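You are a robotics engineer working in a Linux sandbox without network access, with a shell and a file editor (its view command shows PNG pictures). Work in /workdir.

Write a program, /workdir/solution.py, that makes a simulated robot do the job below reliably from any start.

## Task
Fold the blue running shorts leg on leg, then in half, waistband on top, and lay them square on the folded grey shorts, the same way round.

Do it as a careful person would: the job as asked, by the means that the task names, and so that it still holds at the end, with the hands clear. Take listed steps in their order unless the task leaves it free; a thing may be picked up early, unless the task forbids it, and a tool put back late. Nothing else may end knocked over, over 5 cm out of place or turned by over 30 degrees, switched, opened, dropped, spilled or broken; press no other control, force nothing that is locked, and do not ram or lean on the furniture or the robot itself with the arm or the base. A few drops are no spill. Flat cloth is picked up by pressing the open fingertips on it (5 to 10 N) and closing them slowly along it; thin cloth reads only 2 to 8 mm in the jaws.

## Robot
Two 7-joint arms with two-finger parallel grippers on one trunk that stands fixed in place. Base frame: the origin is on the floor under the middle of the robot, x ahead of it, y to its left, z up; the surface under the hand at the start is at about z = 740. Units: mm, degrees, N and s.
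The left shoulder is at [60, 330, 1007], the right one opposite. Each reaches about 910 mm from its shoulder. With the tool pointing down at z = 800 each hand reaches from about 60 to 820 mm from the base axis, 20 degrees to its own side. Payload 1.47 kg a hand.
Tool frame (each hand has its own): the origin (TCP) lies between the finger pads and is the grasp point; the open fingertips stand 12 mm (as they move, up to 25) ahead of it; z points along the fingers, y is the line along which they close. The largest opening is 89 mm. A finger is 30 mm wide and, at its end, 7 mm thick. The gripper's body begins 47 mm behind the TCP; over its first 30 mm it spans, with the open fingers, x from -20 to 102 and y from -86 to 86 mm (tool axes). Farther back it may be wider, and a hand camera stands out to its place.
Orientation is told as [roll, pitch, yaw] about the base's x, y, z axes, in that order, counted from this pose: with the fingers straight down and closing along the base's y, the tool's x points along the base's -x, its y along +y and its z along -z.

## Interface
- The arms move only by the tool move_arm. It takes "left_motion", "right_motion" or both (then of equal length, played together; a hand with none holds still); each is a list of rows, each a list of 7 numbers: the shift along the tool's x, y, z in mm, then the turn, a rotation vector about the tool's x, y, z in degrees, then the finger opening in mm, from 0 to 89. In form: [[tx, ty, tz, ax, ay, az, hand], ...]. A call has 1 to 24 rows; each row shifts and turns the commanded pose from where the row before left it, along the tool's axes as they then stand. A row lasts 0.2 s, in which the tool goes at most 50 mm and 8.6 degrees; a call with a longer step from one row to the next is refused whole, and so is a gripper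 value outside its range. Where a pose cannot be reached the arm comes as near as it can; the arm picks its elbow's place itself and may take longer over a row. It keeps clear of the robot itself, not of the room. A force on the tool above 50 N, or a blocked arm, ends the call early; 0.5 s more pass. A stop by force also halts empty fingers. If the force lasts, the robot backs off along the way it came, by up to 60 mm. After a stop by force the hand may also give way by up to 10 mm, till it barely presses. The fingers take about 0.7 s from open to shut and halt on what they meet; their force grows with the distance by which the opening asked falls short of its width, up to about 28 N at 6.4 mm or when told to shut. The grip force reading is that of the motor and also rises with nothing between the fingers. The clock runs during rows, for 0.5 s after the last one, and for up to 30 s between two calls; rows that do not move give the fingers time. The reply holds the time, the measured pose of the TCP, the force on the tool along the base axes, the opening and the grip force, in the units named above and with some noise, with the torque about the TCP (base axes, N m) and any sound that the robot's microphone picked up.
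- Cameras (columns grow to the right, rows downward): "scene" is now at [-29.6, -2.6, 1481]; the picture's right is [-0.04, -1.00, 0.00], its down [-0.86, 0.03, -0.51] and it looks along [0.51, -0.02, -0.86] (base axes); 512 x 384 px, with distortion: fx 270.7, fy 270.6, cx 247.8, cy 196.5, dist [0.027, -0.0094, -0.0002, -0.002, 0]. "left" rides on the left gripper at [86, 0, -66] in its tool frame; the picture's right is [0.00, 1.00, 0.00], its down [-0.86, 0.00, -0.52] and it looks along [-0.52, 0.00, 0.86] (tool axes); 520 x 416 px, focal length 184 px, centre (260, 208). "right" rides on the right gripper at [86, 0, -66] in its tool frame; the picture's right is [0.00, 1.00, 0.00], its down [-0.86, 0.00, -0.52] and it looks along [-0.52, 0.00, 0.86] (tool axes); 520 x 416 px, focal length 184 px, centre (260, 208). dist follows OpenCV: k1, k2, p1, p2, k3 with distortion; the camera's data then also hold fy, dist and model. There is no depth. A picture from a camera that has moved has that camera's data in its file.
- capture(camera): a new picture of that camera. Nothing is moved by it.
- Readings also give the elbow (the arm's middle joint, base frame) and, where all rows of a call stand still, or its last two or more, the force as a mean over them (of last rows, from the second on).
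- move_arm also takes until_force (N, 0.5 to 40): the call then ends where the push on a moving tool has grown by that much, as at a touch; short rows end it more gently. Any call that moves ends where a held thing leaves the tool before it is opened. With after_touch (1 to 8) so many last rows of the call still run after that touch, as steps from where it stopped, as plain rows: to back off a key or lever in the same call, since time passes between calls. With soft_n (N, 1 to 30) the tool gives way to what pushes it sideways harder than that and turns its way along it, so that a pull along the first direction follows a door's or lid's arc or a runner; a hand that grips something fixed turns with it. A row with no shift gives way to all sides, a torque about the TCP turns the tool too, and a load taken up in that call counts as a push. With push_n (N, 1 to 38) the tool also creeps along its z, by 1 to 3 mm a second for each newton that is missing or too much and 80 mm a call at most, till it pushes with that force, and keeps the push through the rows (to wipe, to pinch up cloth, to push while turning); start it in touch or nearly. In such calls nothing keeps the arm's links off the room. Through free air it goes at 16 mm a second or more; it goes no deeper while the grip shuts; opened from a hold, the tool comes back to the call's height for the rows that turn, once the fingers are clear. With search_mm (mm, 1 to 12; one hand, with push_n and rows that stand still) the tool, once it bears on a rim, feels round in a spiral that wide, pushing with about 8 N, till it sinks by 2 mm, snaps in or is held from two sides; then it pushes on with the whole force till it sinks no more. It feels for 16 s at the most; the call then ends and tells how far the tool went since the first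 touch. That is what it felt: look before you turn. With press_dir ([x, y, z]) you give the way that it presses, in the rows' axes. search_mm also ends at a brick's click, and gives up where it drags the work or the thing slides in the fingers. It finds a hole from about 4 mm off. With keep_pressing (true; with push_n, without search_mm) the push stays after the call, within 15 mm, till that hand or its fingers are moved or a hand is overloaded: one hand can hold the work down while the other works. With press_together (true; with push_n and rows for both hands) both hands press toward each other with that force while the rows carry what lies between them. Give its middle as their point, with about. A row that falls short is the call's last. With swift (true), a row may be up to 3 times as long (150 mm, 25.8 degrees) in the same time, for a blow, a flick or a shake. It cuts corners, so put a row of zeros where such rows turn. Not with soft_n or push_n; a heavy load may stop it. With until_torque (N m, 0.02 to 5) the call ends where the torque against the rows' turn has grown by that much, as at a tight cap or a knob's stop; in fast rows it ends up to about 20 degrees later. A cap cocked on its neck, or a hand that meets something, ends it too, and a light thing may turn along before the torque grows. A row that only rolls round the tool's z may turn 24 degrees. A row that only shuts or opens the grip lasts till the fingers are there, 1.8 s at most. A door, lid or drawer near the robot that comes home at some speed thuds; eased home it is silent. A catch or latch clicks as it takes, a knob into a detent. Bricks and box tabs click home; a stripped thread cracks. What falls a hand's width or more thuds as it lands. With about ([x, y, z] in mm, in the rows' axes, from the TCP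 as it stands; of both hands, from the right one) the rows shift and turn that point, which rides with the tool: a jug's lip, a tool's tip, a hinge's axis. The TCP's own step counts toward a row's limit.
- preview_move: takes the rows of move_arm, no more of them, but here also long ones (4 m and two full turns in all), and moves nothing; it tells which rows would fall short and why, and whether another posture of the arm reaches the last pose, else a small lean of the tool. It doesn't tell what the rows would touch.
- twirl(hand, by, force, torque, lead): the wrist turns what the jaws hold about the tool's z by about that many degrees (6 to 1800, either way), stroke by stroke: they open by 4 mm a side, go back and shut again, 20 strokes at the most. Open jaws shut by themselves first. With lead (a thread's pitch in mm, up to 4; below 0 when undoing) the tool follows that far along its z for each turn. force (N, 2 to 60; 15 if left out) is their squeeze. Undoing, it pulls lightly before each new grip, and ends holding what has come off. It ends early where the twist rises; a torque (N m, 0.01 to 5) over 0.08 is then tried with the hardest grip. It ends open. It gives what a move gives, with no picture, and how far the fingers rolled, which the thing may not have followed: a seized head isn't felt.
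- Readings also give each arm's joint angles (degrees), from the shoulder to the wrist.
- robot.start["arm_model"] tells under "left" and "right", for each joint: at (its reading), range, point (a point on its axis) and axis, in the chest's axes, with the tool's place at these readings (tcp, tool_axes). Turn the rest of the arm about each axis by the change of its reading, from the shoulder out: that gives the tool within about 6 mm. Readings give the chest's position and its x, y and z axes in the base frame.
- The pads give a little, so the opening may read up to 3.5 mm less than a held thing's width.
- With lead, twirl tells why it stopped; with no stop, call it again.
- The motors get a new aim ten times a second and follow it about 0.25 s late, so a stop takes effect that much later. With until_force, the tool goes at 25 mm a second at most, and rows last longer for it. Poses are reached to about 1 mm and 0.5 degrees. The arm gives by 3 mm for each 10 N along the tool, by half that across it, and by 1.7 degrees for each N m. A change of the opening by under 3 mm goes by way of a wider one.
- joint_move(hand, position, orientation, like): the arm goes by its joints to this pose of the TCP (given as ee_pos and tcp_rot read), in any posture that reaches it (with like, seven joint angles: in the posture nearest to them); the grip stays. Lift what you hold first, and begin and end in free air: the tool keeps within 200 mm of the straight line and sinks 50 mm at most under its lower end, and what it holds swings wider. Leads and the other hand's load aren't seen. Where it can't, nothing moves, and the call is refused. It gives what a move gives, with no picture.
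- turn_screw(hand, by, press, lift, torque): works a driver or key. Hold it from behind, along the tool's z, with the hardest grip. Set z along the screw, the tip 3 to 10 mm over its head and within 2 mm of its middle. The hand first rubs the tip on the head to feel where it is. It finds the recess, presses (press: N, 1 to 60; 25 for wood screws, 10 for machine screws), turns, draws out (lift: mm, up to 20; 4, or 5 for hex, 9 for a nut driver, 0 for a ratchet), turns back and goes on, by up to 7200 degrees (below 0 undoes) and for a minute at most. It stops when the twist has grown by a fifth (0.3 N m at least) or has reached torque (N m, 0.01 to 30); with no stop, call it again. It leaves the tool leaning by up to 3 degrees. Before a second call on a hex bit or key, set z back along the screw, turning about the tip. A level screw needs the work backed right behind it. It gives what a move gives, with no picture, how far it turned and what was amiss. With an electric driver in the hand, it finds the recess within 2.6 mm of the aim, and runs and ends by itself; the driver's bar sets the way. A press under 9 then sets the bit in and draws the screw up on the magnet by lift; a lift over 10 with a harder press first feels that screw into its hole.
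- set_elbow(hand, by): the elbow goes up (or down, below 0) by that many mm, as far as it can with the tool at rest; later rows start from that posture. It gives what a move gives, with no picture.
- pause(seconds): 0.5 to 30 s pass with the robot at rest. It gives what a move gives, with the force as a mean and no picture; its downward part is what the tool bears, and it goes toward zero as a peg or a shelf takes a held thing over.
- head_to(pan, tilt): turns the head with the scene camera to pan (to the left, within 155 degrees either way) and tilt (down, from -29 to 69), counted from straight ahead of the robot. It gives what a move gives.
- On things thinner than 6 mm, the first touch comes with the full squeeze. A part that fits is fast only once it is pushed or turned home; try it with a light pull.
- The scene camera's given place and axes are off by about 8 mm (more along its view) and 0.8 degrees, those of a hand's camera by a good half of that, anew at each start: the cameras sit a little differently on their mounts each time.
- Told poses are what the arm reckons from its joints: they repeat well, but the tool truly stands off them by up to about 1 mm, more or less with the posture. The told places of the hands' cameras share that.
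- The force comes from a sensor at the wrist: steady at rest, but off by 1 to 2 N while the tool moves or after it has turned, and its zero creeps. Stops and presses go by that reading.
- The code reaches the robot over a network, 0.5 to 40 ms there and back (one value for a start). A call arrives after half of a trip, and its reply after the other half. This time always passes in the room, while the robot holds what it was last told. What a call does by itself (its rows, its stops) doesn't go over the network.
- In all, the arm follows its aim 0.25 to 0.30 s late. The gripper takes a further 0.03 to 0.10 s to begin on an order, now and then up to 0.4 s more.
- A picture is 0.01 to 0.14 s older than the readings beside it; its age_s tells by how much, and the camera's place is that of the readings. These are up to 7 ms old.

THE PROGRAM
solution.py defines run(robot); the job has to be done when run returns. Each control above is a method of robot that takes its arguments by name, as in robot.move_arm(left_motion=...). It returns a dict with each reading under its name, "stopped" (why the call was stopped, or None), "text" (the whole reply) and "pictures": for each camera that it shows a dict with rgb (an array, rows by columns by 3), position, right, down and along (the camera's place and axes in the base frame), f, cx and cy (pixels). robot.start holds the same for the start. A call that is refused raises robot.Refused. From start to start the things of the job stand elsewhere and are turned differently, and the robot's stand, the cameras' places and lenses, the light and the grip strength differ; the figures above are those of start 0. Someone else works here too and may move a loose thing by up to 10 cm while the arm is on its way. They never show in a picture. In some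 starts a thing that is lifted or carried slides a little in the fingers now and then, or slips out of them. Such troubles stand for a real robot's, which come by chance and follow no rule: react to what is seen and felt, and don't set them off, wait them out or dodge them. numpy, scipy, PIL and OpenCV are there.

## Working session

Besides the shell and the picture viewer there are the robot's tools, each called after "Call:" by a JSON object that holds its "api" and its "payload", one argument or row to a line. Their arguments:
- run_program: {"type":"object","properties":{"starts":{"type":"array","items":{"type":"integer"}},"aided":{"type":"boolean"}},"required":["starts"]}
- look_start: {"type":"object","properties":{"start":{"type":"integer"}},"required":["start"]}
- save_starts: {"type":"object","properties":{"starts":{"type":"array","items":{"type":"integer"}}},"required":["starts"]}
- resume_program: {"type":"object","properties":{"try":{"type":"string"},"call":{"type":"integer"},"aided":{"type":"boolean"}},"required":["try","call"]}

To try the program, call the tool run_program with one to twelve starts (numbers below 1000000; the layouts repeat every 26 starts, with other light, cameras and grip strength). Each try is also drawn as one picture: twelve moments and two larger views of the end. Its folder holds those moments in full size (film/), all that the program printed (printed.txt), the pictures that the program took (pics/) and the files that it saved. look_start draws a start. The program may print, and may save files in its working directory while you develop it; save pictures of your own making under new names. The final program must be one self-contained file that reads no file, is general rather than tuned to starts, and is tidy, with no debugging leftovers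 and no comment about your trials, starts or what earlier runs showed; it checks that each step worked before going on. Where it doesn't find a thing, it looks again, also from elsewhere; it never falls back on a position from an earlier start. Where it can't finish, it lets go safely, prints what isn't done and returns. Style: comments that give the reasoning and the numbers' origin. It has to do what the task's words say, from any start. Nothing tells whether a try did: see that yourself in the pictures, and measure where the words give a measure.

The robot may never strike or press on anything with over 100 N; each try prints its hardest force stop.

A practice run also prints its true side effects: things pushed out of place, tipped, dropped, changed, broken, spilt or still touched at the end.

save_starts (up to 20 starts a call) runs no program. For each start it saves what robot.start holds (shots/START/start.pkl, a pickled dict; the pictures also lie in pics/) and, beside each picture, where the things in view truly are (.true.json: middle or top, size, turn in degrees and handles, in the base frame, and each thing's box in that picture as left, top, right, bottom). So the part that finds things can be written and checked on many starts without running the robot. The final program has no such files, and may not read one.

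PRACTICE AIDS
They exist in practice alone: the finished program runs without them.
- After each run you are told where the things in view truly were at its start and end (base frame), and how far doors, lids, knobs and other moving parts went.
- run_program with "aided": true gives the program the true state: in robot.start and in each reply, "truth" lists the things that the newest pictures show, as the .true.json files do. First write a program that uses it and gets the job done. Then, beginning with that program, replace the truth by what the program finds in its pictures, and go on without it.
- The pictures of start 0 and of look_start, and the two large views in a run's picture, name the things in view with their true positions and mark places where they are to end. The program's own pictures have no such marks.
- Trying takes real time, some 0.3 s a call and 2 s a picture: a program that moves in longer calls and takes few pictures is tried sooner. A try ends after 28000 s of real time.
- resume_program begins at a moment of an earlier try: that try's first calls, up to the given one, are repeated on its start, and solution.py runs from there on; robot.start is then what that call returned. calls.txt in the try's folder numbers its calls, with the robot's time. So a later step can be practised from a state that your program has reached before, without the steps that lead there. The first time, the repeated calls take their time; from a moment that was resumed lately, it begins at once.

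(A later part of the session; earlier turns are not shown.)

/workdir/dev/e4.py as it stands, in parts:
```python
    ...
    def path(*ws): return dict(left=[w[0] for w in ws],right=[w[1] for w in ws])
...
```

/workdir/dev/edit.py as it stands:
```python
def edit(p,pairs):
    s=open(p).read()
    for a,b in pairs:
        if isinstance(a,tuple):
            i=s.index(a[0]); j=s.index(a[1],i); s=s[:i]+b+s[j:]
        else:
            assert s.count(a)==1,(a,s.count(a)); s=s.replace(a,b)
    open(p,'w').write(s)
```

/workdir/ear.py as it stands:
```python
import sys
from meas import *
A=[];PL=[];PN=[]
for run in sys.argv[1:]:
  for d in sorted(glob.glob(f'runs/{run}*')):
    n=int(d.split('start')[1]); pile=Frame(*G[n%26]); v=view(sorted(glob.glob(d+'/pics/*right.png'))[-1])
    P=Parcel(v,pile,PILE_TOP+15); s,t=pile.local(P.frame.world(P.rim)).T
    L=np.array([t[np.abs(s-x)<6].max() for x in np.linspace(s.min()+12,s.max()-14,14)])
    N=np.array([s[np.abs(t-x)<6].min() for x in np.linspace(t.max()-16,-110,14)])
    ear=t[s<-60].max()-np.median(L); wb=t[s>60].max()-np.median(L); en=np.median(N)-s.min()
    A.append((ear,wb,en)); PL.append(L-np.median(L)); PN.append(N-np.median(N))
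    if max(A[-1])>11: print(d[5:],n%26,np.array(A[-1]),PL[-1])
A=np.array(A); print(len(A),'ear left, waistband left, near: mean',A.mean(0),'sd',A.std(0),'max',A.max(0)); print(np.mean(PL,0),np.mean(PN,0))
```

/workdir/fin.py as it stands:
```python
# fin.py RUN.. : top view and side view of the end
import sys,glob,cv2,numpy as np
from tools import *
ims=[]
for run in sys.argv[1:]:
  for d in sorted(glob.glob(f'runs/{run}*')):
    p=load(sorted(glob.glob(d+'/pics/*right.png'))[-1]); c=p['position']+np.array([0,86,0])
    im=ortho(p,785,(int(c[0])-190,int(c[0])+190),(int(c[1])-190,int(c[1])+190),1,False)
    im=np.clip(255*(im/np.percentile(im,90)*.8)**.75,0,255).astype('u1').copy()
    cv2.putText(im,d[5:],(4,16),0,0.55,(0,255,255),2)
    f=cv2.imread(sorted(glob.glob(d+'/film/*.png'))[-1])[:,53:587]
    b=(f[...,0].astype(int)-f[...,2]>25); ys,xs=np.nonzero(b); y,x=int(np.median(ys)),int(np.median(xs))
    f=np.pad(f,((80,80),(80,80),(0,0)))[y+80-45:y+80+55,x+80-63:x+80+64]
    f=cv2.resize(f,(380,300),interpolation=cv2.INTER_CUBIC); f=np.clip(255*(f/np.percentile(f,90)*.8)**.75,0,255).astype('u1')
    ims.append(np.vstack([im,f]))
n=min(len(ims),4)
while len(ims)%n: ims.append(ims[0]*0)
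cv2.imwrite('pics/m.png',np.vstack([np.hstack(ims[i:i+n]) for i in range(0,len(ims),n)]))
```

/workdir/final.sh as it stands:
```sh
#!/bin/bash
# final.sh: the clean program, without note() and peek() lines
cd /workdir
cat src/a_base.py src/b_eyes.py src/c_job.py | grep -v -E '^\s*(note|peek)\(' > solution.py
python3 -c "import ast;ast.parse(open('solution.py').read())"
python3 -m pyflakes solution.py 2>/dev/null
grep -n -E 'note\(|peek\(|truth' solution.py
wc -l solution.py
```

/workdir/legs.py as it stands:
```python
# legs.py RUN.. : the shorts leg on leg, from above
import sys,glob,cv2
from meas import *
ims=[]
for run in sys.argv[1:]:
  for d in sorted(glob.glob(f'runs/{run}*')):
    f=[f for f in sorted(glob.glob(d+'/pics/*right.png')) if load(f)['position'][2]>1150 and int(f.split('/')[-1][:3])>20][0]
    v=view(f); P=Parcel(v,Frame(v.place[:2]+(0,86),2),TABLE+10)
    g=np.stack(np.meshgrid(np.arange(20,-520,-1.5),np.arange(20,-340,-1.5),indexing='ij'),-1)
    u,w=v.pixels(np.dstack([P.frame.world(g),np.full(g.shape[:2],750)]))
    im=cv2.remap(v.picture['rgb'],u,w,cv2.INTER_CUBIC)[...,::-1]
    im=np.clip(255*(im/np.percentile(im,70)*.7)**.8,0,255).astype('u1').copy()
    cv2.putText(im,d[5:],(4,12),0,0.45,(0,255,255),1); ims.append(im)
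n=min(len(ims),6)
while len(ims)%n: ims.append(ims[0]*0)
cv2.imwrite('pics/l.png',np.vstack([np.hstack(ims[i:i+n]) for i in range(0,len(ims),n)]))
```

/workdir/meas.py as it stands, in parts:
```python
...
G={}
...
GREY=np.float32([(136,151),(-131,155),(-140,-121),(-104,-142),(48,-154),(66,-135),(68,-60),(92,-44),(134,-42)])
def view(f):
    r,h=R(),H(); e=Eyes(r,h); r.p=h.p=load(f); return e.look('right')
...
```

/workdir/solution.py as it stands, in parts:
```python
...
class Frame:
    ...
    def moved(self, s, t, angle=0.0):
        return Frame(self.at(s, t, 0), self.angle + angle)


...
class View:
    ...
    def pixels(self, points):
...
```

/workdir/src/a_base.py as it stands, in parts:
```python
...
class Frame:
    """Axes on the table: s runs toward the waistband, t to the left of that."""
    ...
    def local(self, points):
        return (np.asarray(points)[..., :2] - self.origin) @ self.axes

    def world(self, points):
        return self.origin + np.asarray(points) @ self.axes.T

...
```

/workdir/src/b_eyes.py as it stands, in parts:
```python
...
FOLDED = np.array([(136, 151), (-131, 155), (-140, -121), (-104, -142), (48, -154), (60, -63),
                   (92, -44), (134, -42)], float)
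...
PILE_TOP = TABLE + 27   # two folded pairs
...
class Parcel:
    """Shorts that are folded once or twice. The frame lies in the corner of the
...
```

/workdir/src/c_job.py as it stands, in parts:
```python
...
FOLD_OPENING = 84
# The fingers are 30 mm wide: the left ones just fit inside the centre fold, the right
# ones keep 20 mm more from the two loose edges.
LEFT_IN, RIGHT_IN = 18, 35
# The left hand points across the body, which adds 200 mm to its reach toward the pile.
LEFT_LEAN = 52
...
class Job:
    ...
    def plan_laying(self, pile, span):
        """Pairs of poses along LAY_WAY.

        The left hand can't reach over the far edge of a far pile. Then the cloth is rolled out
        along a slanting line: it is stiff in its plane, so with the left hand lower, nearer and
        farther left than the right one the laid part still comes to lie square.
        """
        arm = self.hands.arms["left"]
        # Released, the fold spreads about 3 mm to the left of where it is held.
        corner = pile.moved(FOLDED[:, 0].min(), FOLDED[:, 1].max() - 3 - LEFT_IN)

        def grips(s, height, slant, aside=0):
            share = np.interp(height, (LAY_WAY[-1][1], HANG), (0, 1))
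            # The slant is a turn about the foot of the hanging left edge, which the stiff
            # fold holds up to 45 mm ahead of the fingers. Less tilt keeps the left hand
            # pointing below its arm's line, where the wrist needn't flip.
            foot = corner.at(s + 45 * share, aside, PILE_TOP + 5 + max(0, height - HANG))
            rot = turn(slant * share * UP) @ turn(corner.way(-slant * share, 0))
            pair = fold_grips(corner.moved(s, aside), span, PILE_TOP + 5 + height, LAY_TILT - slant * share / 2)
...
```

```bash
cd /workdir && cat runs/037_start519/printed.txt; sed -n 10,40p runs/037_start519/log.txt | cut -c1-150 | grep -v "^      " | head -24; cat > stat.py <<'E'
# stat.py RUN.. : end offsets against the slant
import sys,glob,re
from meas import *
SL={}
for f in glob.glob('runs/03[2-9]*/log.txt')+glob.glob('runs/04*/log.txt'):
    m=re.findall(r'## lay (\d+)',open(f).read())
    if m: SL.setdefault(int(f.split('start')[1].split('/')[0])%26,[]).append(int(m[-1]))
rows=[]
for run in sys.argv[1:]:
  for d in sorted(glob.glob(f'runs/{run}*')):
    n=int(d.split('start')[1])%26; pile=Frame(*G[n]); v=view(sorted(glob.glob(d+'/pics/*right.png'))[-1])
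    P=Parcel(v,pile,PILE_TOP+15)
    if not P.found: continue
    rim=pile.local(P.frame.world(P.rim)); s,t=rim.T
    off=np.r_[rim.min(0)-FOLDED.min(0),rim.max(0)-FOLDED.max(0)]
    low=Parcel(v,pile,PILE_TOP+6); lo=pile.local(low.frame.world(low.rim))
    rows.append([n,np.mean(SL.get(n,[np.nan])),G[n][1],*off,s[t>110].max()-136,s[(t>-35)&(t<0)].max()-134,lo[lo[:,1]<-90,0].max()-66,s[t>100].min()+131,s[t<-80].min()+140,t[s>100].max()-151,t[s<-80].max()-155])
A=np.array(rows,float)
print('lay slant ang near right far left wbL wbR hem nearL nearR leftF leftN  n')
for lo,hi in ((-1,0),(0,8),(8,15),(15,22),(22,40)):
    m=(A[:,1]>lo)&(A[:,1]<=hi)
    if m.any(): print(A[m].mean(0),m.sum(),sorted(set(A[m,0].astype(int).tolist()))); print('   sd',A[m].std(0)[3:])
print('max',A.max(0)[3:],'min',A.min(0)[3:])
E
mv stat.py slst.py; python3 slst.py 032 033 034 035 036
```

```text
8 move_arm  1s t 13.1 r [242, 219, 860] [0, 0, -178] F[-0.9, -2.7, -0.2] o88.8 q[70, 27, 2, 99, -1, 54, 70]
9 move_arm  1s t 14.4 r [242, 219, 860] [0, 0, -178] F[-0.9, -2.0, 0.1] o39.6 q[70, 27, 2, 99, -1, 54, 70]
10 capture right 3s
## corner right [258. 300.] [256.5 315. ]
11 move_arm  1s t 16.5 r [284, 302, 805] [0, 0, 179] F[-1.0, -2.2, -0.1] o39.6 q[70, 50, 1, 69, -1, 60, 72]
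12 move_arm  until_force=4 14s t 19.0 r [284, 302, 767] [0, 0, 179] F[0.0, 0.4, 2.0] o39.6 q[70, 54, 1, 70, -1, 57, 72] stopped in row 5 (right hand):
13 move_arm  push_n=7 32s t 21.3 r [285, 304, 767] [-1, 0, 179] F[-0.6, -0.8, 6.9] o0.0 q[69, 53, 2, 70, -1, 56, 72] 
14 move_arm  27s t 23.9 r [284, 304, 767] [0, 0, 179] F[-0.3, 0.6, 3.4] o39.9 q[70, 54, 1, 70, -1, 56, 72] 
15 move_arm  18s t 25.6 r [284, 302, 935] [0, 0, 179] F[-0.2, 0.1, 0.2] o39.9 q[69, 44, 2, 58, -1, 77, 72] 
16 joint_move  2s t 27.0 r [239, 234, 940] [0, 0, -178] F[-0.5, 0.3, 0.3] o39.9 q[70, 25, 3, 88, -2, 67, 71]
17 move_arm  2s t 27.8 r [240, 234, 920] [0, 0, -178] F[-0.4, 0.1, 0.1] o39.9 q[70, 26, 3, 90, -2, 64, 71]
18 move_arm  1s t 28.7 r [240, 234, 920] [0, 0, -178] F[-0.1, 0.1, 0.3] o39.9 q[70, 26, 3, 90, -1, 64, 71]
19 capture right 1s
## corner right [256.5 315. ] [260.3 319.1]
20 move_arm  3s t 30.9 r [287, 308, 805] [0, 0, 179] F[-0.1, -0.1, 0.3] o39.9 q[70, 52, 0, 67, 0, 61, 72]
21 move_arm  until_force=4 14s t 33.5 r [288, 308, 767] [0, 0, 179] F[0.1, -0.1, 1.7] o39.9 q[70, 55, 0, 68, 0, 57, 71] stopped in row 6 (right hand):
22 move_arm  push_n=7 26s t 35.9 r [289, 308, 767] [0, 0, 179] F[-0.7, -1.2, 7.0] o2.6 q[70, 55, 0, 67, 0, 58, 71] 
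23 move_arm  37s t 38.2 r [289, 290, 782] [-35, -2, 180] F[0.2, -0.1, -0.1] o2.3 q[45, 42, 26, 110, 14, 1, 47] 
24 joint_move  24s t 40.1 l [704, 182, 940] [0, 0, -178] F[-0.1, -2.2, 1.3] o88.8 q[13, 42, 0, 62, 0, 77, 15] 
25 move_arm  18s t 41.2 l [705, 183, 860] [0, 0, -178] F[-0.2, -2.2, 1.3] o88.8 q[13, 44, 0, 71, 0, 65, 15] 
26 move_arm  24s t 43.0 l [705, 183, 860] [0, 0, -178] F[-0.3, -1.8, 1.3] o39.9 q[13, 44, 0, 71, 0, 65, 15]
27 capture left 2s
lay slant ang near right far left wbL wbR hem nearL nearR leftF leftN  n
[14.  0.  8.  1.  2.  0. -1. -1.  0. 11. -5.  3. -2. -2.] 36 [3, 4, 5, 8, 10, 11, 14, 17, 18, 21, 22, 23, 25]
   sd [5. 5. 5. 4. 5. 5. 7. 7. 4. 5. 5.]
[16.  3.  2. -2.  2. -4.  4. -5. -5. 13. -9. -1. -3.  4.] 4 [13, 20]
   sd [6. 7. 3. 5. 4. 3. 5. 5. 7. 2. 5.]
[16. 15. -8.  2.  1.  7.  4. -1.  9.  9. -2.  3.  7.  4.] 2 [16]
   sd [2. 7. 3. 7. 1. 3. 3. 3. 3. 6. 7.]
[16. 19. -2.  2.  3.  1.  0. -3.  3. 12. -6.  4.  2. -1.] 10 [0, 12, 15, 19, 24]
   sd [4. 4. 5. 5. 3. 5. 8. 5. 3. 6. 6.]
[  4.  28. -13.   5.   1.   9.   2.   3.  11.  17.  -1.   7.   6.   2.] 3 [2, 7]
   sd [ 3.  6.  3.  2.  4.  3. 12.  3.  6.  2.  2.]
max [12. 18. 14. 11. 12. 16. 34. 11. 16. 13. 11.] min [-16.  -8. -12.  -9. -14. -14.  -4. -23. -14. -13. -13.]
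```

```bash
cd /workdir && for r in 034 037; do echo $r; for f in runs/${r}*/log.txt; do grep "push_n=7" $f | tail -2 | grep -o " [lr] \[\| o[0-9.]* " | tr -d '\n['; echo -n " |"; done; echo; done
python3 - <<'E'
import sys; sys.path.insert(0,'dev')
from edit import edit
edit('src/c_job.py',[
("""# The fingers are 30 mm wide: the left ones just fit inside the centre fold, the right
# ones keep 20 mm more from the two loose edges.
LEFT_IN, RIGHT_IN = 18, 35
""","""# The fingers are 30 mm wide. The left ones keep clear of the centre fold's 13 mm roll, which
# they would squeeze out into an ear; the right ones keep 20 mm from the two loose edges.
LEFT_IN, RIGHT_IN = 28, 35
"""),
("""        # Released, the fold spreads about 3 mm to the left of where it is held.
        corner = pile.moved(FOLDED[:, 0].min(), FOLDED[:, 1].max() - 3 - LEFT_IN)
""","""        # The left grip's place on the pile: at the near edge, inside the grey pair's centre fold.
        corner = pile.moved(FOLDED[:, 0].min(), FOLDED[:2, 1].mean() - LEFT_IN)
""")])
E
./final.sh; diff solution.py dev/final_035.py
```

```text
034
 l  o8.7  r  o8.7  | l  o9.5  r  o9.5  | l  o10.4  r  o9.7  | l  o10.8  r  o11.5  | l  o8.9  r  o10.8  | l  o7.2  r  o11.6  | l  o8.7  r  o8.0  | l  o7.9  r  o7.6  | l  o7.9  r  o11.2  | l  o8.1  r  o8.7  |
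037
 l  o7.6  r  o8.5  | l  o8.8  r  o8.8  | l  o7.6  r  o12.9  | l  o8.8  r  o8.8  | l  o11.6  r  o10.8  | l  o11.7  r  o9.9  | l  o9.9  r  o11.2  | l  o12.9  r  o9.9  |
1028 solution.py
592,594c592,594
< # The fingers are 30 mm wide. The left ones keep clear of the centre fold's 13 mm roll, which
< # they would squeeze out into an ear; the right ones keep 20 mm from the two loose edges.
< LEFT_IN, RIGHT_IN = 28, 35
---
> # The fingers are 30 mm wide: the left ones just fit inside the centre fold, the right
> # ones keep 20 mm more from the two loose edges.
> LEFT_IN, RIGHT_IN = 18, 35
899,900c899,900
<         # The left grip's place on the pile: at the near edge, inside the grey pair's centre fold.
<         corner = pile.moved(FOLDED[:, 0].min(), FOLDED[:2, 1].mean() - LEFT_IN)
---
>         # Released, the fold spreads about 3 mm to the left of where it is held.
>         corner = pile.moved(FOLDED[:, 0].min(), FOLDED[:, 1].max() - 3 - LEFT_IN)
```

Call:
{"api": "run_program", "payload": {
  "starts": [530,531,532,533,534,535,536,537,538,539,540,541]
}}

```text
start 530: the program ran to its end; ended at 134 s after 70 calls; force stops 0; side effects: none; picture: runs/038_start530/film.png
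truly, at the start (base frame, mm): blue running shorts middle [503.0, 10.0, 743.0], its own corners (two of the hem, then the upper outer ends) [[254.0, 319.0, 746.0], [276.0, -315.0, 746.0], [751.0, -180.0, 747.0], [737.0, 212.0, 751.0]], the middle of its top edge [745.0, 18.0, 742.0], 100% lying open; folded grey shorts middle [398.0, -505.0, 764.0], turned -94.0 degrees; folded black shorts middle [393.0, -499.0, 748.0], turned -96.0 degrees
truly, at the end (base frame, mm): blue running shorts middle [385.0, -483.0, 781.0], its own corners (two of the hem, then the upper outer ends) [[451.0, -651.0, 777.0], [476.0, -635.0, 783.0], [532.0, -537.0, 774.0], [527.0, -552.0, 783.0]], the middle of its top edge [538.0, -366.0, 794.0], 32% lying open; folded grey shorts middle [398.0, -505.0, 764.0], turned -94.0 degrees; folded black shorts middle [393.0, -499.0, 748.0], turned -96.0 degrees

start 531: the program ran to its end; ended at 138 s after 70 calls; force stops 0; side effects: none; picture: runs/038_start531/film.png
truly, at the start (base frame, mm): blue running shorts middle [503.0, 110.0, 743.0], its own corners (two of the hem, then the upper outer ends) [[254.0, 419.0, 746.0], [276.0, -215.0, 746.0], [751.0, -80.0, 747.0], [737.0, 312.0, 751.0]], the middle of its top edge [745.0, 118.0, 742.0], 100% lying open
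truly, at the end (base frame, mm): blue running shorts middle [470.0, -418.0, 781.0], its own corners (two of the hem, then the upper outer ends) [[578.0, -545.0, 773.0], [596.0, -549.0, 795.0], [630.0, -421.0, 775.0], [628.0, -427.0, 788.0]], the middle of its top edge [572.0, -248.0, 790.0], 31% lying open; folded grey shorts middle [494.0, -437.0, 764.0], turned -74.0 degrees; folded black shorts middle [486.0, -433.0, 748.0], turned -76.0 degrees

start 532: the program ran to its end; ended at 136 s after 70 calls; force stops 0; side effects: none; picture: runs/038_start532/film.png
truly, at the start (base frame, mm): blue running shorts middle [503.0, 10.0, 743.0], its own corners (two of the hem, then the upper outer ends) [[254.0, 319.0, 746.0], [276.0, -315.0, 746.0], [751.0, -180.0, 747.0], [737.0, 212.0, 751.0]], the middle of its top edge [745.0, 18.0, 742.0], 100% lying open
truly, at the end (base frame, mm): blue running shorts middle [540.0, -495.0, 781.0], its own corners (two of the hem, then the upper outer ends) [[605.0, -673.0, 771.0], [612.0, -657.0, 782.0], [699.0, -540.0, 775.0], [684.0, -561.0, 783.0]], the middle of its top edge [694.0, -374.0, 796.0], 32% lying open; folded grey shorts middle [553.0, -519.0, 764.0], turned -93.0 degrees; folded black shorts middle [548.0, -513.0, 748.0], turned -95.0 degrees

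start 533: the program ran to its end; ended at 134 s after 70 calls; force stops 0; side effects: none; picture: runs/038_start533/film.png
truly, at the start (base frame, mm): blue running shorts middle [503.0, 10.0, 743.0], its own corners (two of the hem, then the upper outer ends) [[254.0, 319.0, 746.0], [276.0, -315.0, 746.0], [751.0, -180.0, 747.0], [737.0, 212.0, 751.0]], the middle of its top edge [745.0, 18.0, 742.0], 100% lying open; folded grey shorts middle [434.0, -533.0, 764.0], turned -92.0 degrees
truly, at the end (base frame, mm): blue running shorts middle [418.0, -511.0, 781.0], its own corners (two of the hem, then the upper outer ends) [[471.0, -689.0, 773.0], [496.0, -676.0, 774.0], [567.0, -572.0, 774.0], [563.0, -572.0, 787.0]], the middle of its top edge [573.0, -386.0, 791.0], 31% lying open; folded grey shorts middle [434.0, -533.0, 764.0], turned -92.0 degrees; folded black shorts middle [428.0, -527.0, 748.0], turned -95.0 degrees

start 534: the program ran to its end; ended at 130 s after 72 calls; force stops 0; side effects: none; picture: runs/038_start534/film.png
truly, at the start (base frame, mm): blue running shorts middle [503.0, 60.0, 743.0], its own corners (two of the hem, then the upper outer ends) [[254.0, 369.0, 746.0], [276.0, -265.0, 746.0], [751.0, -130.0, 747.0], [737.0, 262.0, 751.0]], the middle of its top edge [745.0, 68.0, 742.0], 100% lying open
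truly, at the end (base frame, mm): blue running shorts middle [477.0, -469.0, 783.0], its own corners (two of the hem, then the upper outer ends) [[562.0, -616.0, 773.0], [570.0, -641.0, 773.0], [635.0, -505.0, 776.0], [629.0, -504.0, 791.0]], the middle of its top edge [607.0, -314.0, 784.0], 30% lying open; folded grey shorts middle [495.0, -484.0, 764.0], turned -85.0 degrees; folded black shorts middle [488.0, -479.0, 748.0], turned -87.0 degrees

start 535: the program ran to its end; ended at 136 s after 70 calls; force stops 0; side effects: none; picture: runs/038_start535/film.png
truly, at the start (base frame, mm): blue running shorts middle [503.0, -40.0, 743.0], its own corners (two of the hem, then the upper outer ends) [[254.0, 269.0, 746.0], [276.0, -365.0, 746.0], [751.0, -230.0, 747.0], [737.0, 162.0, 751.0]], the middle of its top edge [745.0, -32.0, 742.0], 100% lying open; folded grey shorts middle [444.0, -581.0, 764.0], turned -96.0 degrees; folded black shorts middle [439.0, -575.0, 748.0], turned -99.0 degrees
truly, at the end (base frame, mm): blue running shorts middle [428.0, -560.0, 781.0], its own corners (two of the hem, then the upper outer ends) [[468.0, -734.0, 774.0], [502.0, -725.0, 776.0], [572.0, -636.0, 775.0], [569.0, -634.0, 789.0]], the middle of its top edge [595.0, -451.0, 790.0], 32% lying open; folded grey shorts middle [444.0, -581.0, 764.0], turned -96.0 degrees; folded black shorts middle [439.0, -575.0, 748.0], turned -99.0 degrees

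start 536: the program ran to its end; ended at 135 s after 70 calls; force stops 0; side effects: none; picture: runs/038_start536/film.png
truly, at the start (base frame, mm): blue running shorts middle [503.0, 10.0, 743.0], its own corners (two of the hem, then the upper outer ends) [[254.0, 319.0, 746.0], [276.0, -315.0, 746.0], [751.0, -180.0, 747.0], [737.0, 212.0, 751.0]], the middle of its top edge [745.0, 18.0, 742.0], 100% lying open
truly, at the end (base frame, mm): blue running shorts middle [479.0, -495.0, 781.0], its own corners (two of the hem, then the upper outer ends) [[514.0, -681.0, 768.0], [531.0, -675.0, 781.0], [623.0, -569.0, 775.0], [621.0, -566.0, 791.0]], the middle of its top edge [646.0, -382.0, 790.0], 31% lying open; folded grey shorts middle [496.0, -515.0, 764.0], turned -98.0 degrees; folded black shorts middle [490.0, -509.0, 748.0], turned -101.0 degrees

start 537: the program ran to its end; ended at 142 s after 72 calls; force stops 0; side effects: none; picture: runs/038_start537/film.png
truly, at the start (base frame, mm): blue running shorts middle [503.0, 10.0, 743.0], its own corners (two of the hem, then the upper outer ends) [[254.0, 319.0, 746.0], [276.0, -315.0, 746.0], [751.0, -180.0, 747.0], [737.0, 212.0, 751.0]], the middle of its top edge [745.0, 18.0, 742.0], 100% lying open; folded grey shorts middle [417.0, -522.0, 764.0], turned -82.0 degrees; folded black shorts middle [410.0, -518.0, 748.0], turned -85.0 degrees
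truly, at the end (base frame, mm): blue running shorts middle [403.0, -504.0, 781.0], its own corners (two of the hem, then the upper outer ends) [[503.0, -659.0, 771.0], [522.0, -637.0, 772.0], [557.0, -530.0, 773.0], [556.0, -545.0, 783.0]], the middle of its top edge [529.0, -359.0, 794.0], 32% lying open; folded grey shorts middle [417.0, -522.0, 764.0], turned -82.0 degrees; folded black shorts middle [410.0, -518.0, 748.0], turned -85.0 degrees

start 538: the program ran to its end; ended at 137 s after 70 calls; force stops 0; side effects: none; picture: runs/038_start538/film.png
truly, at the start (base frame, mm): blue running shorts middle [503.0, 10.0, 743.0], its own corners (two of the hem, then the upper outer ends) [[254.0, 319.0, 746.0], [276.0, -315.0, 746.0], [751.0, -180.0, 747.0], [737.0, 212.0, 751.0]], the middle of its top edge [745.0, 18.0, 742.0], 100% lying open; folded grey shorts middle [472.0, -523.0, 764.0], turned -71.0 degrees; folded black shorts middle [464.0, -520.0, 748.0], turned -74.0 degrees
truly, at the end (base frame, mm): blue running shorts middle [448.0, -507.0, 781.0], its own corners (two of the hem, then the upper outer ends) [[580.0, -644.0, 772.0], [584.0, -627.0, 781.0], [607.0, -504.0, 774.0], [605.0, -516.0, 784.0]], the middle of its top edge [546.0, -339.0, 794.0], 31% lying open; folded grey shorts middle [471.0, -523.0, 764.0], turned -71.0 degrees; folded black shorts middle [464.0, -520.0, 748.0], turned -74.0 degrees

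start 539: the program ran to its end; ended at 142 s after 70 calls; force stops 0; side effects: none; picture: runs/038_start539/film.png
truly, at the start (base frame, mm): blue running shorts middle [503.0, -90.0, 743.0], its own corners (two of the hem, then the upper outer ends) [[254.0, 219.0, 746.0], [276.0, -415.0, 746.0], [751.0, -280.0, 747.0], [737.0, 112.0, 751.0]], the middle of its top edge [745.0, -82.0, 742.0], 100% lying open
truly, at the end (base frame, mm): blue running shorts middle [501.0, -596.0, 781.0], its own corners (two of the hem, then the upper outer ends) [[587.0, -754.0, 775.0], [607.0, -733.0, 777.0], [658.0, -624.0, 775.0], [649.0, -644.0, 783.0]], the middle of its top edge [634.0, -457.0, 795.0], 31% lying open; folded grey shorts middle [518.0, -612.0, 764.0], turned -84.0 degrees; folded black shorts middle [511.0, -607.0, 748.0], turned -86.0 degrees

start 540: the program ran to its end; ended at 139 s after 70 calls; force stops 0; side effects: none; picture: runs/038_start540/film.png
truly, at the start (base frame, mm): blue running shorts middle [503.0, 10.0, 743.0], its own corners (two of the hem, then the upper outer ends) [[254.0, 319.0, 746.0], [276.0, -315.0, 746.0], [751.0, -180.0, 747.0], [737.0, 212.0, 751.0]], the middle of its top edge [745.0, 18.0, 742.0], 100% lying open; folded grey shorts middle [470.0, -526.0, 764.0], turned -83.0 degrees; folded black shorts middle [464.0, -522.0, 748.0], turned -86.0 degrees
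truly, at the end (base frame, mm): blue running shorts middle [450.0, -508.0, 780.0], its own corners (two of the hem, then the upper outer ends) [[551.0, -671.0, 773.0], [557.0, -650.0, 779.0], [608.0, -531.0, 775.0], [608.0, -544.0, 783.0]], the middle of its top edge [578.0, -359.0, 793.0], 32% lying open; folded grey shorts middle [470.0, -526.0, 764.0], turned -83.0 degrees; folded black shorts middle [464.0, -522.0, 748.0], turned -86.0 degrees

start 541: the program ran to its end; ended at 131 s after 70 calls; force stops 0; side effects: none; picture: runs/038_start541/film.png
truly, at the start (base frame, mm): blue running shorts middle [503.0, 110.0, 743.0], its own corners (two of the hem, then the upper outer ends) [[254.0, 419.0, 746.0], [276.0, -215.0, 746.0], [751.0, -80.0, 747.0], [737.0, 312.0, 751.0]], the middle of its top edge [745.0, 118.0, 742.0], 100% lying open; folded grey shorts middle [409.0, -404.0, 764.0], turned -90.0 degrees; folded black shorts middle [403.0, -398.0, 748.0], turned -93.0 degrees
truly, at the end (base frame, mm): blue running shorts middle [395.0, -381.0, 781.0], its own corners (two of the hem, then the upper outer ends) [[461.0, -531.0, 773.0], [487.0, -534.0, 789.0], [544.0, -434.0, 774.0], [541.0, -444.0, 785.0]], the middle of its top edge [545.0, -257.0, 792.0], 30% lying open; folded grey shorts middle [409.0, -404.0, 764.0], turned -90.0 degrees; folded black shorts middle [403.0, -398.0, 748.0], turned -93.0 degrees
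```

```bash
cd /workdir; cat runs/038*/printed.txt; TRUE=1 python3 meas.py 038; python3 ear.py 038; python3 fin.py 038
```

```text
038           near right far left|dL  dW |wbL wbR hem|nearL nearR|leftF leftN hip|poly hull area
art530  10    -2    8   -4    7   -2   -1   -6   -2   20  -11    4    7    7    4   20   10   75 [399.0, -505.0] -4
art531  11    -4   10   -6    1   -2   -9   -8   -4    0  -13   -0    3    1    6   11   11   70 [494.0, -437.0] 17
art532  12    -2    8    4    7    6   -1   -2    6    0  -11    4   11    1    8   11   11   74 [554.0, -519.0] -3
art533  13    -4    4   -2   -1    2   -5   -2   -2    6   -9   -4    3   -3    8    8    8   73 [434.0, -533.0] -2
art534  14    -0   -8   -2   -5   -2    3  -10    0    0   -5    4   -1   -7   -0   16   16   72 [495.0, -484.0] 5
art535  15   -12    2   -2    1   10   -1   -2   -8    2  -13  -12  -11    1   -4   16   16   74 [444, -581] -6
art536  16    -0   -2   -2   -5   -2   -3   -4    0   -4   -7   -0   -1   -5    4    7    7   72 [496, -515] -8
art537  17     4   10    2   -1   -2  -11    2    4   28   -5   12    3   -3    2   27   13   73 [417, -522] 8
art538  18    -4    4   -6   -5   -2   -9   -6   -6   10  -13    4   -1  -11    2   12   12   72 [472.0, -523.0] 19
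art539  19    -0    6   -4   -7   -4  -13   -4   -2   14   -9    6   -3  -13   -4   13    8   72 [518.0, -612.0] 6
art540  20    -8    4   -6    1    2   -3  -10   -4    0  -17   -4    5    1    4   16   16   74 [470.0, -526.0] 7
art541  21    -4    8   -2   -5    2  -13   -2   -4   12   -5   -0   -7   -5   -4   12    7   71 [409.0, -404.0] 0
mean          -3    4   -2   -1    1   -5   -4   -2    7  -10    1    1   -3    2   14   11   73
sd             4    5    3    4    4    5    3    4    9    4    6    6    5    4    5    3    1
038_start535 15 [16.  0.  6.] [14. 14.  8.  6.  2.  2.  0. -0. -0.  0. -0. -0.  0. -0.]
12 ear left, waistband left, near: mean [4. 3. 4.] sd [5. 2. 1.] max [16.  6.  6.]
[ 3.  2. -0. -2. -3. -3. -3. -2. -1.  1.  2.  2.  3.  3.] [-0. -2. -2. -2. -1. -0.  0.  1.  1.  1. -0. -1.  1.  2.]
```

View /workdir/pics/m.png

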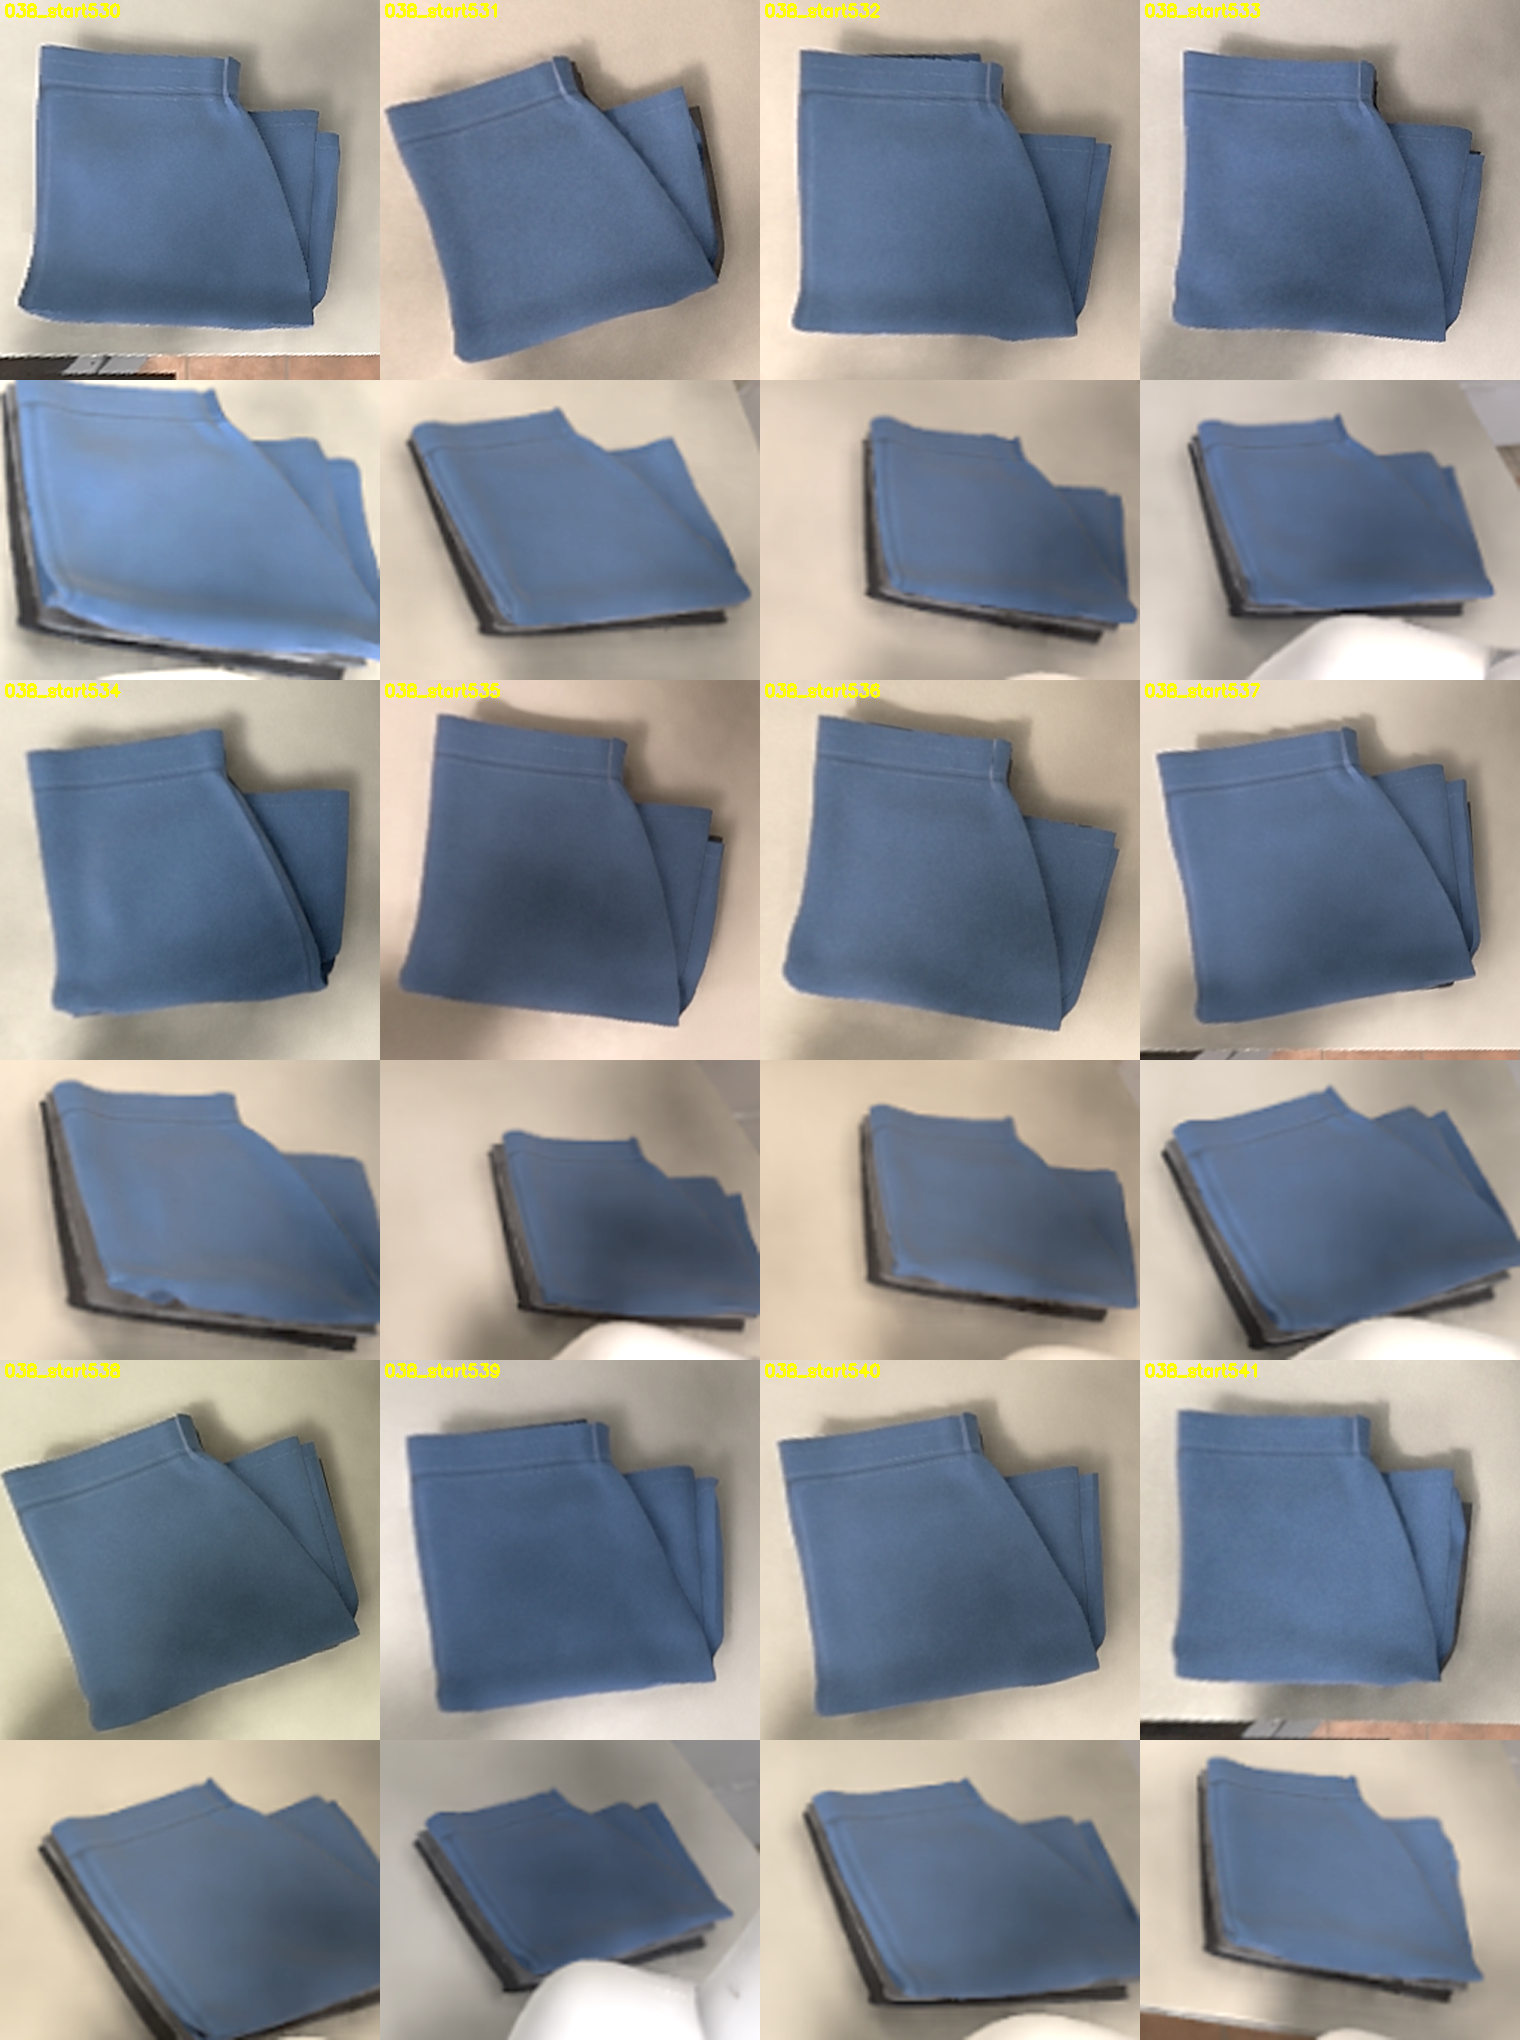

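```bash
cd /workdir && cmp solution.py runs/038_start530/solution.py && cp solution.py dev/final_038.py && python3 legs.py 038 && cat > close.py <<'E'
# close.py DIR.. : the last top view, enlarged in the grey pair's true frame, with its outline
import sys,cv2
from meas import *
ims=[]
for d in sys.argv[1:]:
    d='runs/'+d; n=int(d.split('start')[1]); pile=Frame(*G[n%26]); v=view(sorted(glob.glob(d+'/pics/*right.png'))[-1])
    k=0.75
    g=np.stack(np.meshgrid(np.arange(175,-175,-k),np.arange(185,-185,-k),indexing='ij'),-1)
    u,w=v.pixels(np.dstack([pile.world(g),np.full(g.shape[:2],PILE_TOP+11)]))
    im=cv2.remap(v.picture['rgb'],u,w,cv2.INTER_CUBIC)[...,::-1]
    im=np.clip(255*(im/np.percentile(im,60)*.6)**.8,0,255).astype('u1').copy()
    cv2.polylines(im,[np.int32([((185-t)/k,(175-s)/k) for s,t in GREY])],True,(0,0,255),1)
    cv2.putText(im,d[5:],(4,12),0,0.45,(0,255,255),1); ims.append(im)
n=min(len(ims),3)
while len(ims)%n: ims.append(ims[0]*0)
cv2.imwrite('pics/c.png',np.vstack([np.hstack(ims[i:i+n]) for i in range(0,len(ims),n)]))
E
python3 close.py 038_start531 038_start534 038_start535 038_start537 038_start541 038_start530
```

```text
(no output)
```

View /workdir/pics/c.png

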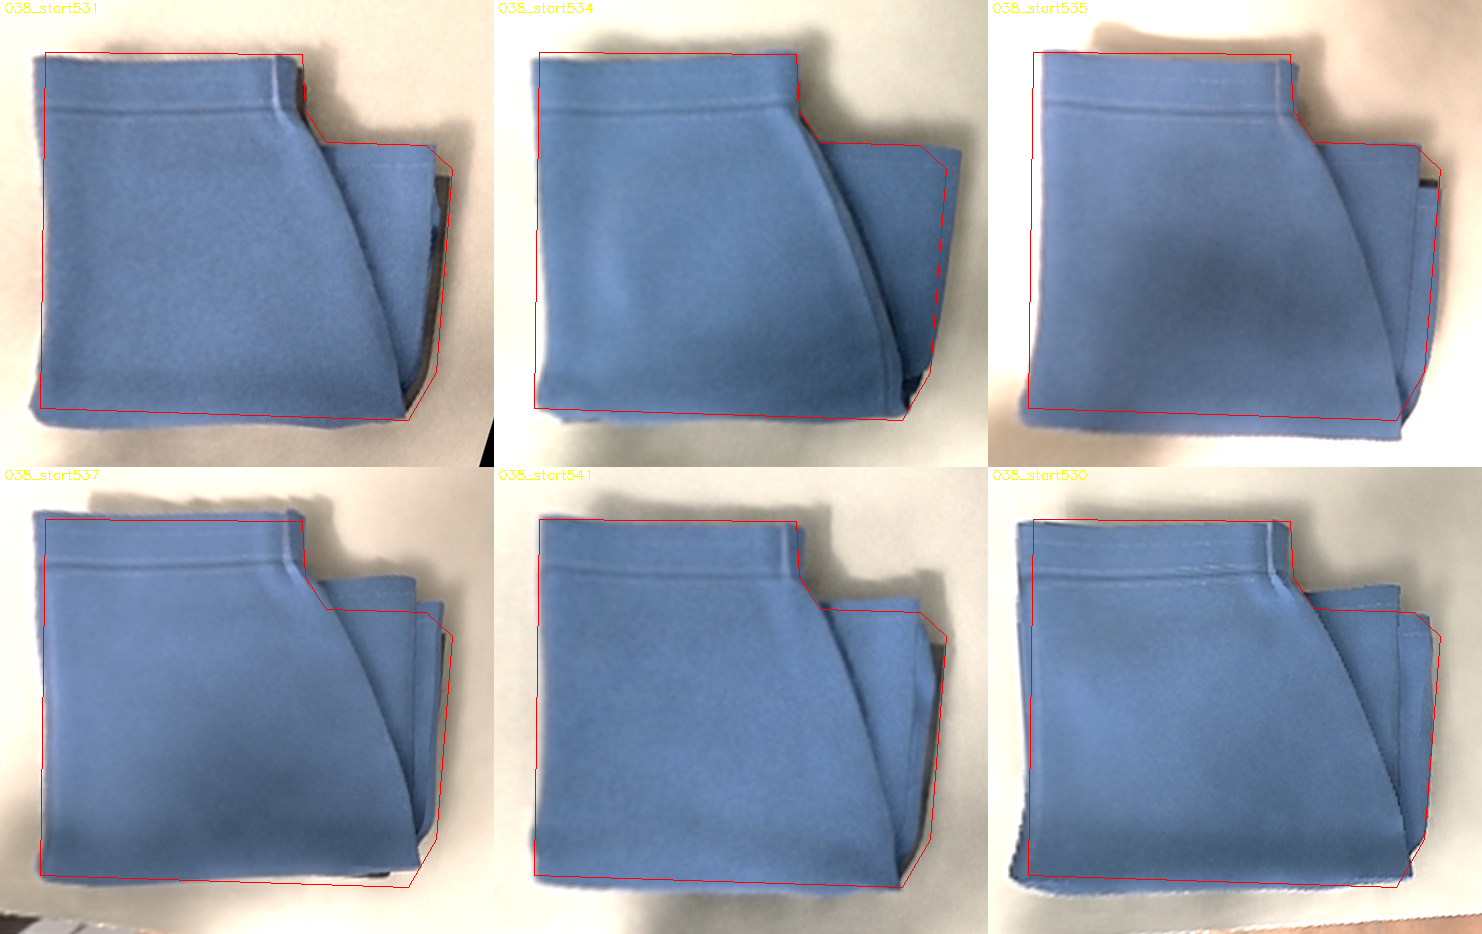

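View /workdir/pics/l.png

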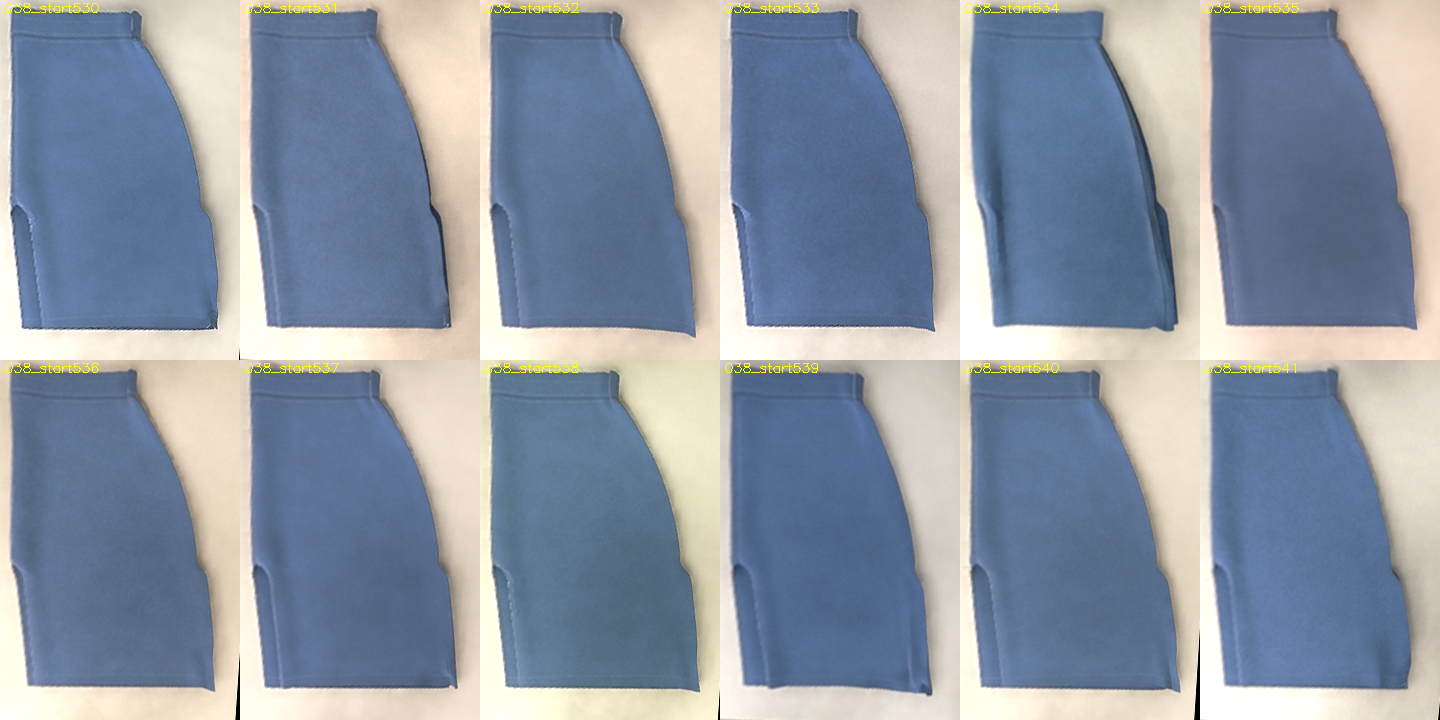

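```bash
cd /workdir && paste <(sed -n 8,40p runs/038_start533/calls.txt) <(sed -n 8,40p runs/038_start534/calls.txt) <(sed -n 8,40p runs/038_start537/calls.txt) | column -t; python3 - <<'E'
import glob,re,collections
T=collections.defaultdict(list)
for f in sorted(glob.glob('runs/03[2347]*/log.txt')):
    L=[l.strip() for l in open(f) if l.strip().startswith('T ')]
    if not L: continue
    l=L[-1]; C=eval(l[2:l.index(']]')+2])
    T[int(f.split('start')[1].split('/')[0])%26].append((int(l.split('top')[1].split()[0]),C[0][2],C[1][2]))
for k in sorted(T): print(k,T[k])
E
```

```text
0 [(804, 775, 780)]
2 [(808, 770, 775), (812, 766, 775)]
3 [(810, 770, 780)]
4 [(798, 775, 784), (804, 778, 787)]
5 [(805, 767, 777), (800, 775, 776), (803, 773, 776)]
7 [(802, 771, 770)]
8 [(805, 773, 776), (800, 771, 781), (803, 768, 773)]
10 [(803, 766, 774)]
11 [(799, 773, 781), (799, 768, 776), (801, 767, 781)]
12 [(810, 774, 776)]
13 [(806, 769, 772), (804, 773, 771)]
14 [(809, 773, 773), (802, 773, 776), (806, 773, 775)]
15 [(806, 773, 776)]
16 [(807, 767, 774)]
17 [(804, 768, 773), (802, 774, 780), (812, 774, 773)]
18 [(811, 773, 768), (811, 773, 771)]
19 [(798, 761, 775), (802, 767, 774)]
20 [(803, 777, 781), (802, 770, 784)]
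21 [(802, 771, 780), (808, 773, 789), (800, 771, 782)]
22 [(813, 769, 775)]
23 [(801, 768, 776)]
24 [(802, 773, 775)]
25 [(805, 772, 777), (800, 773, 781)]bash: column: command not found
```

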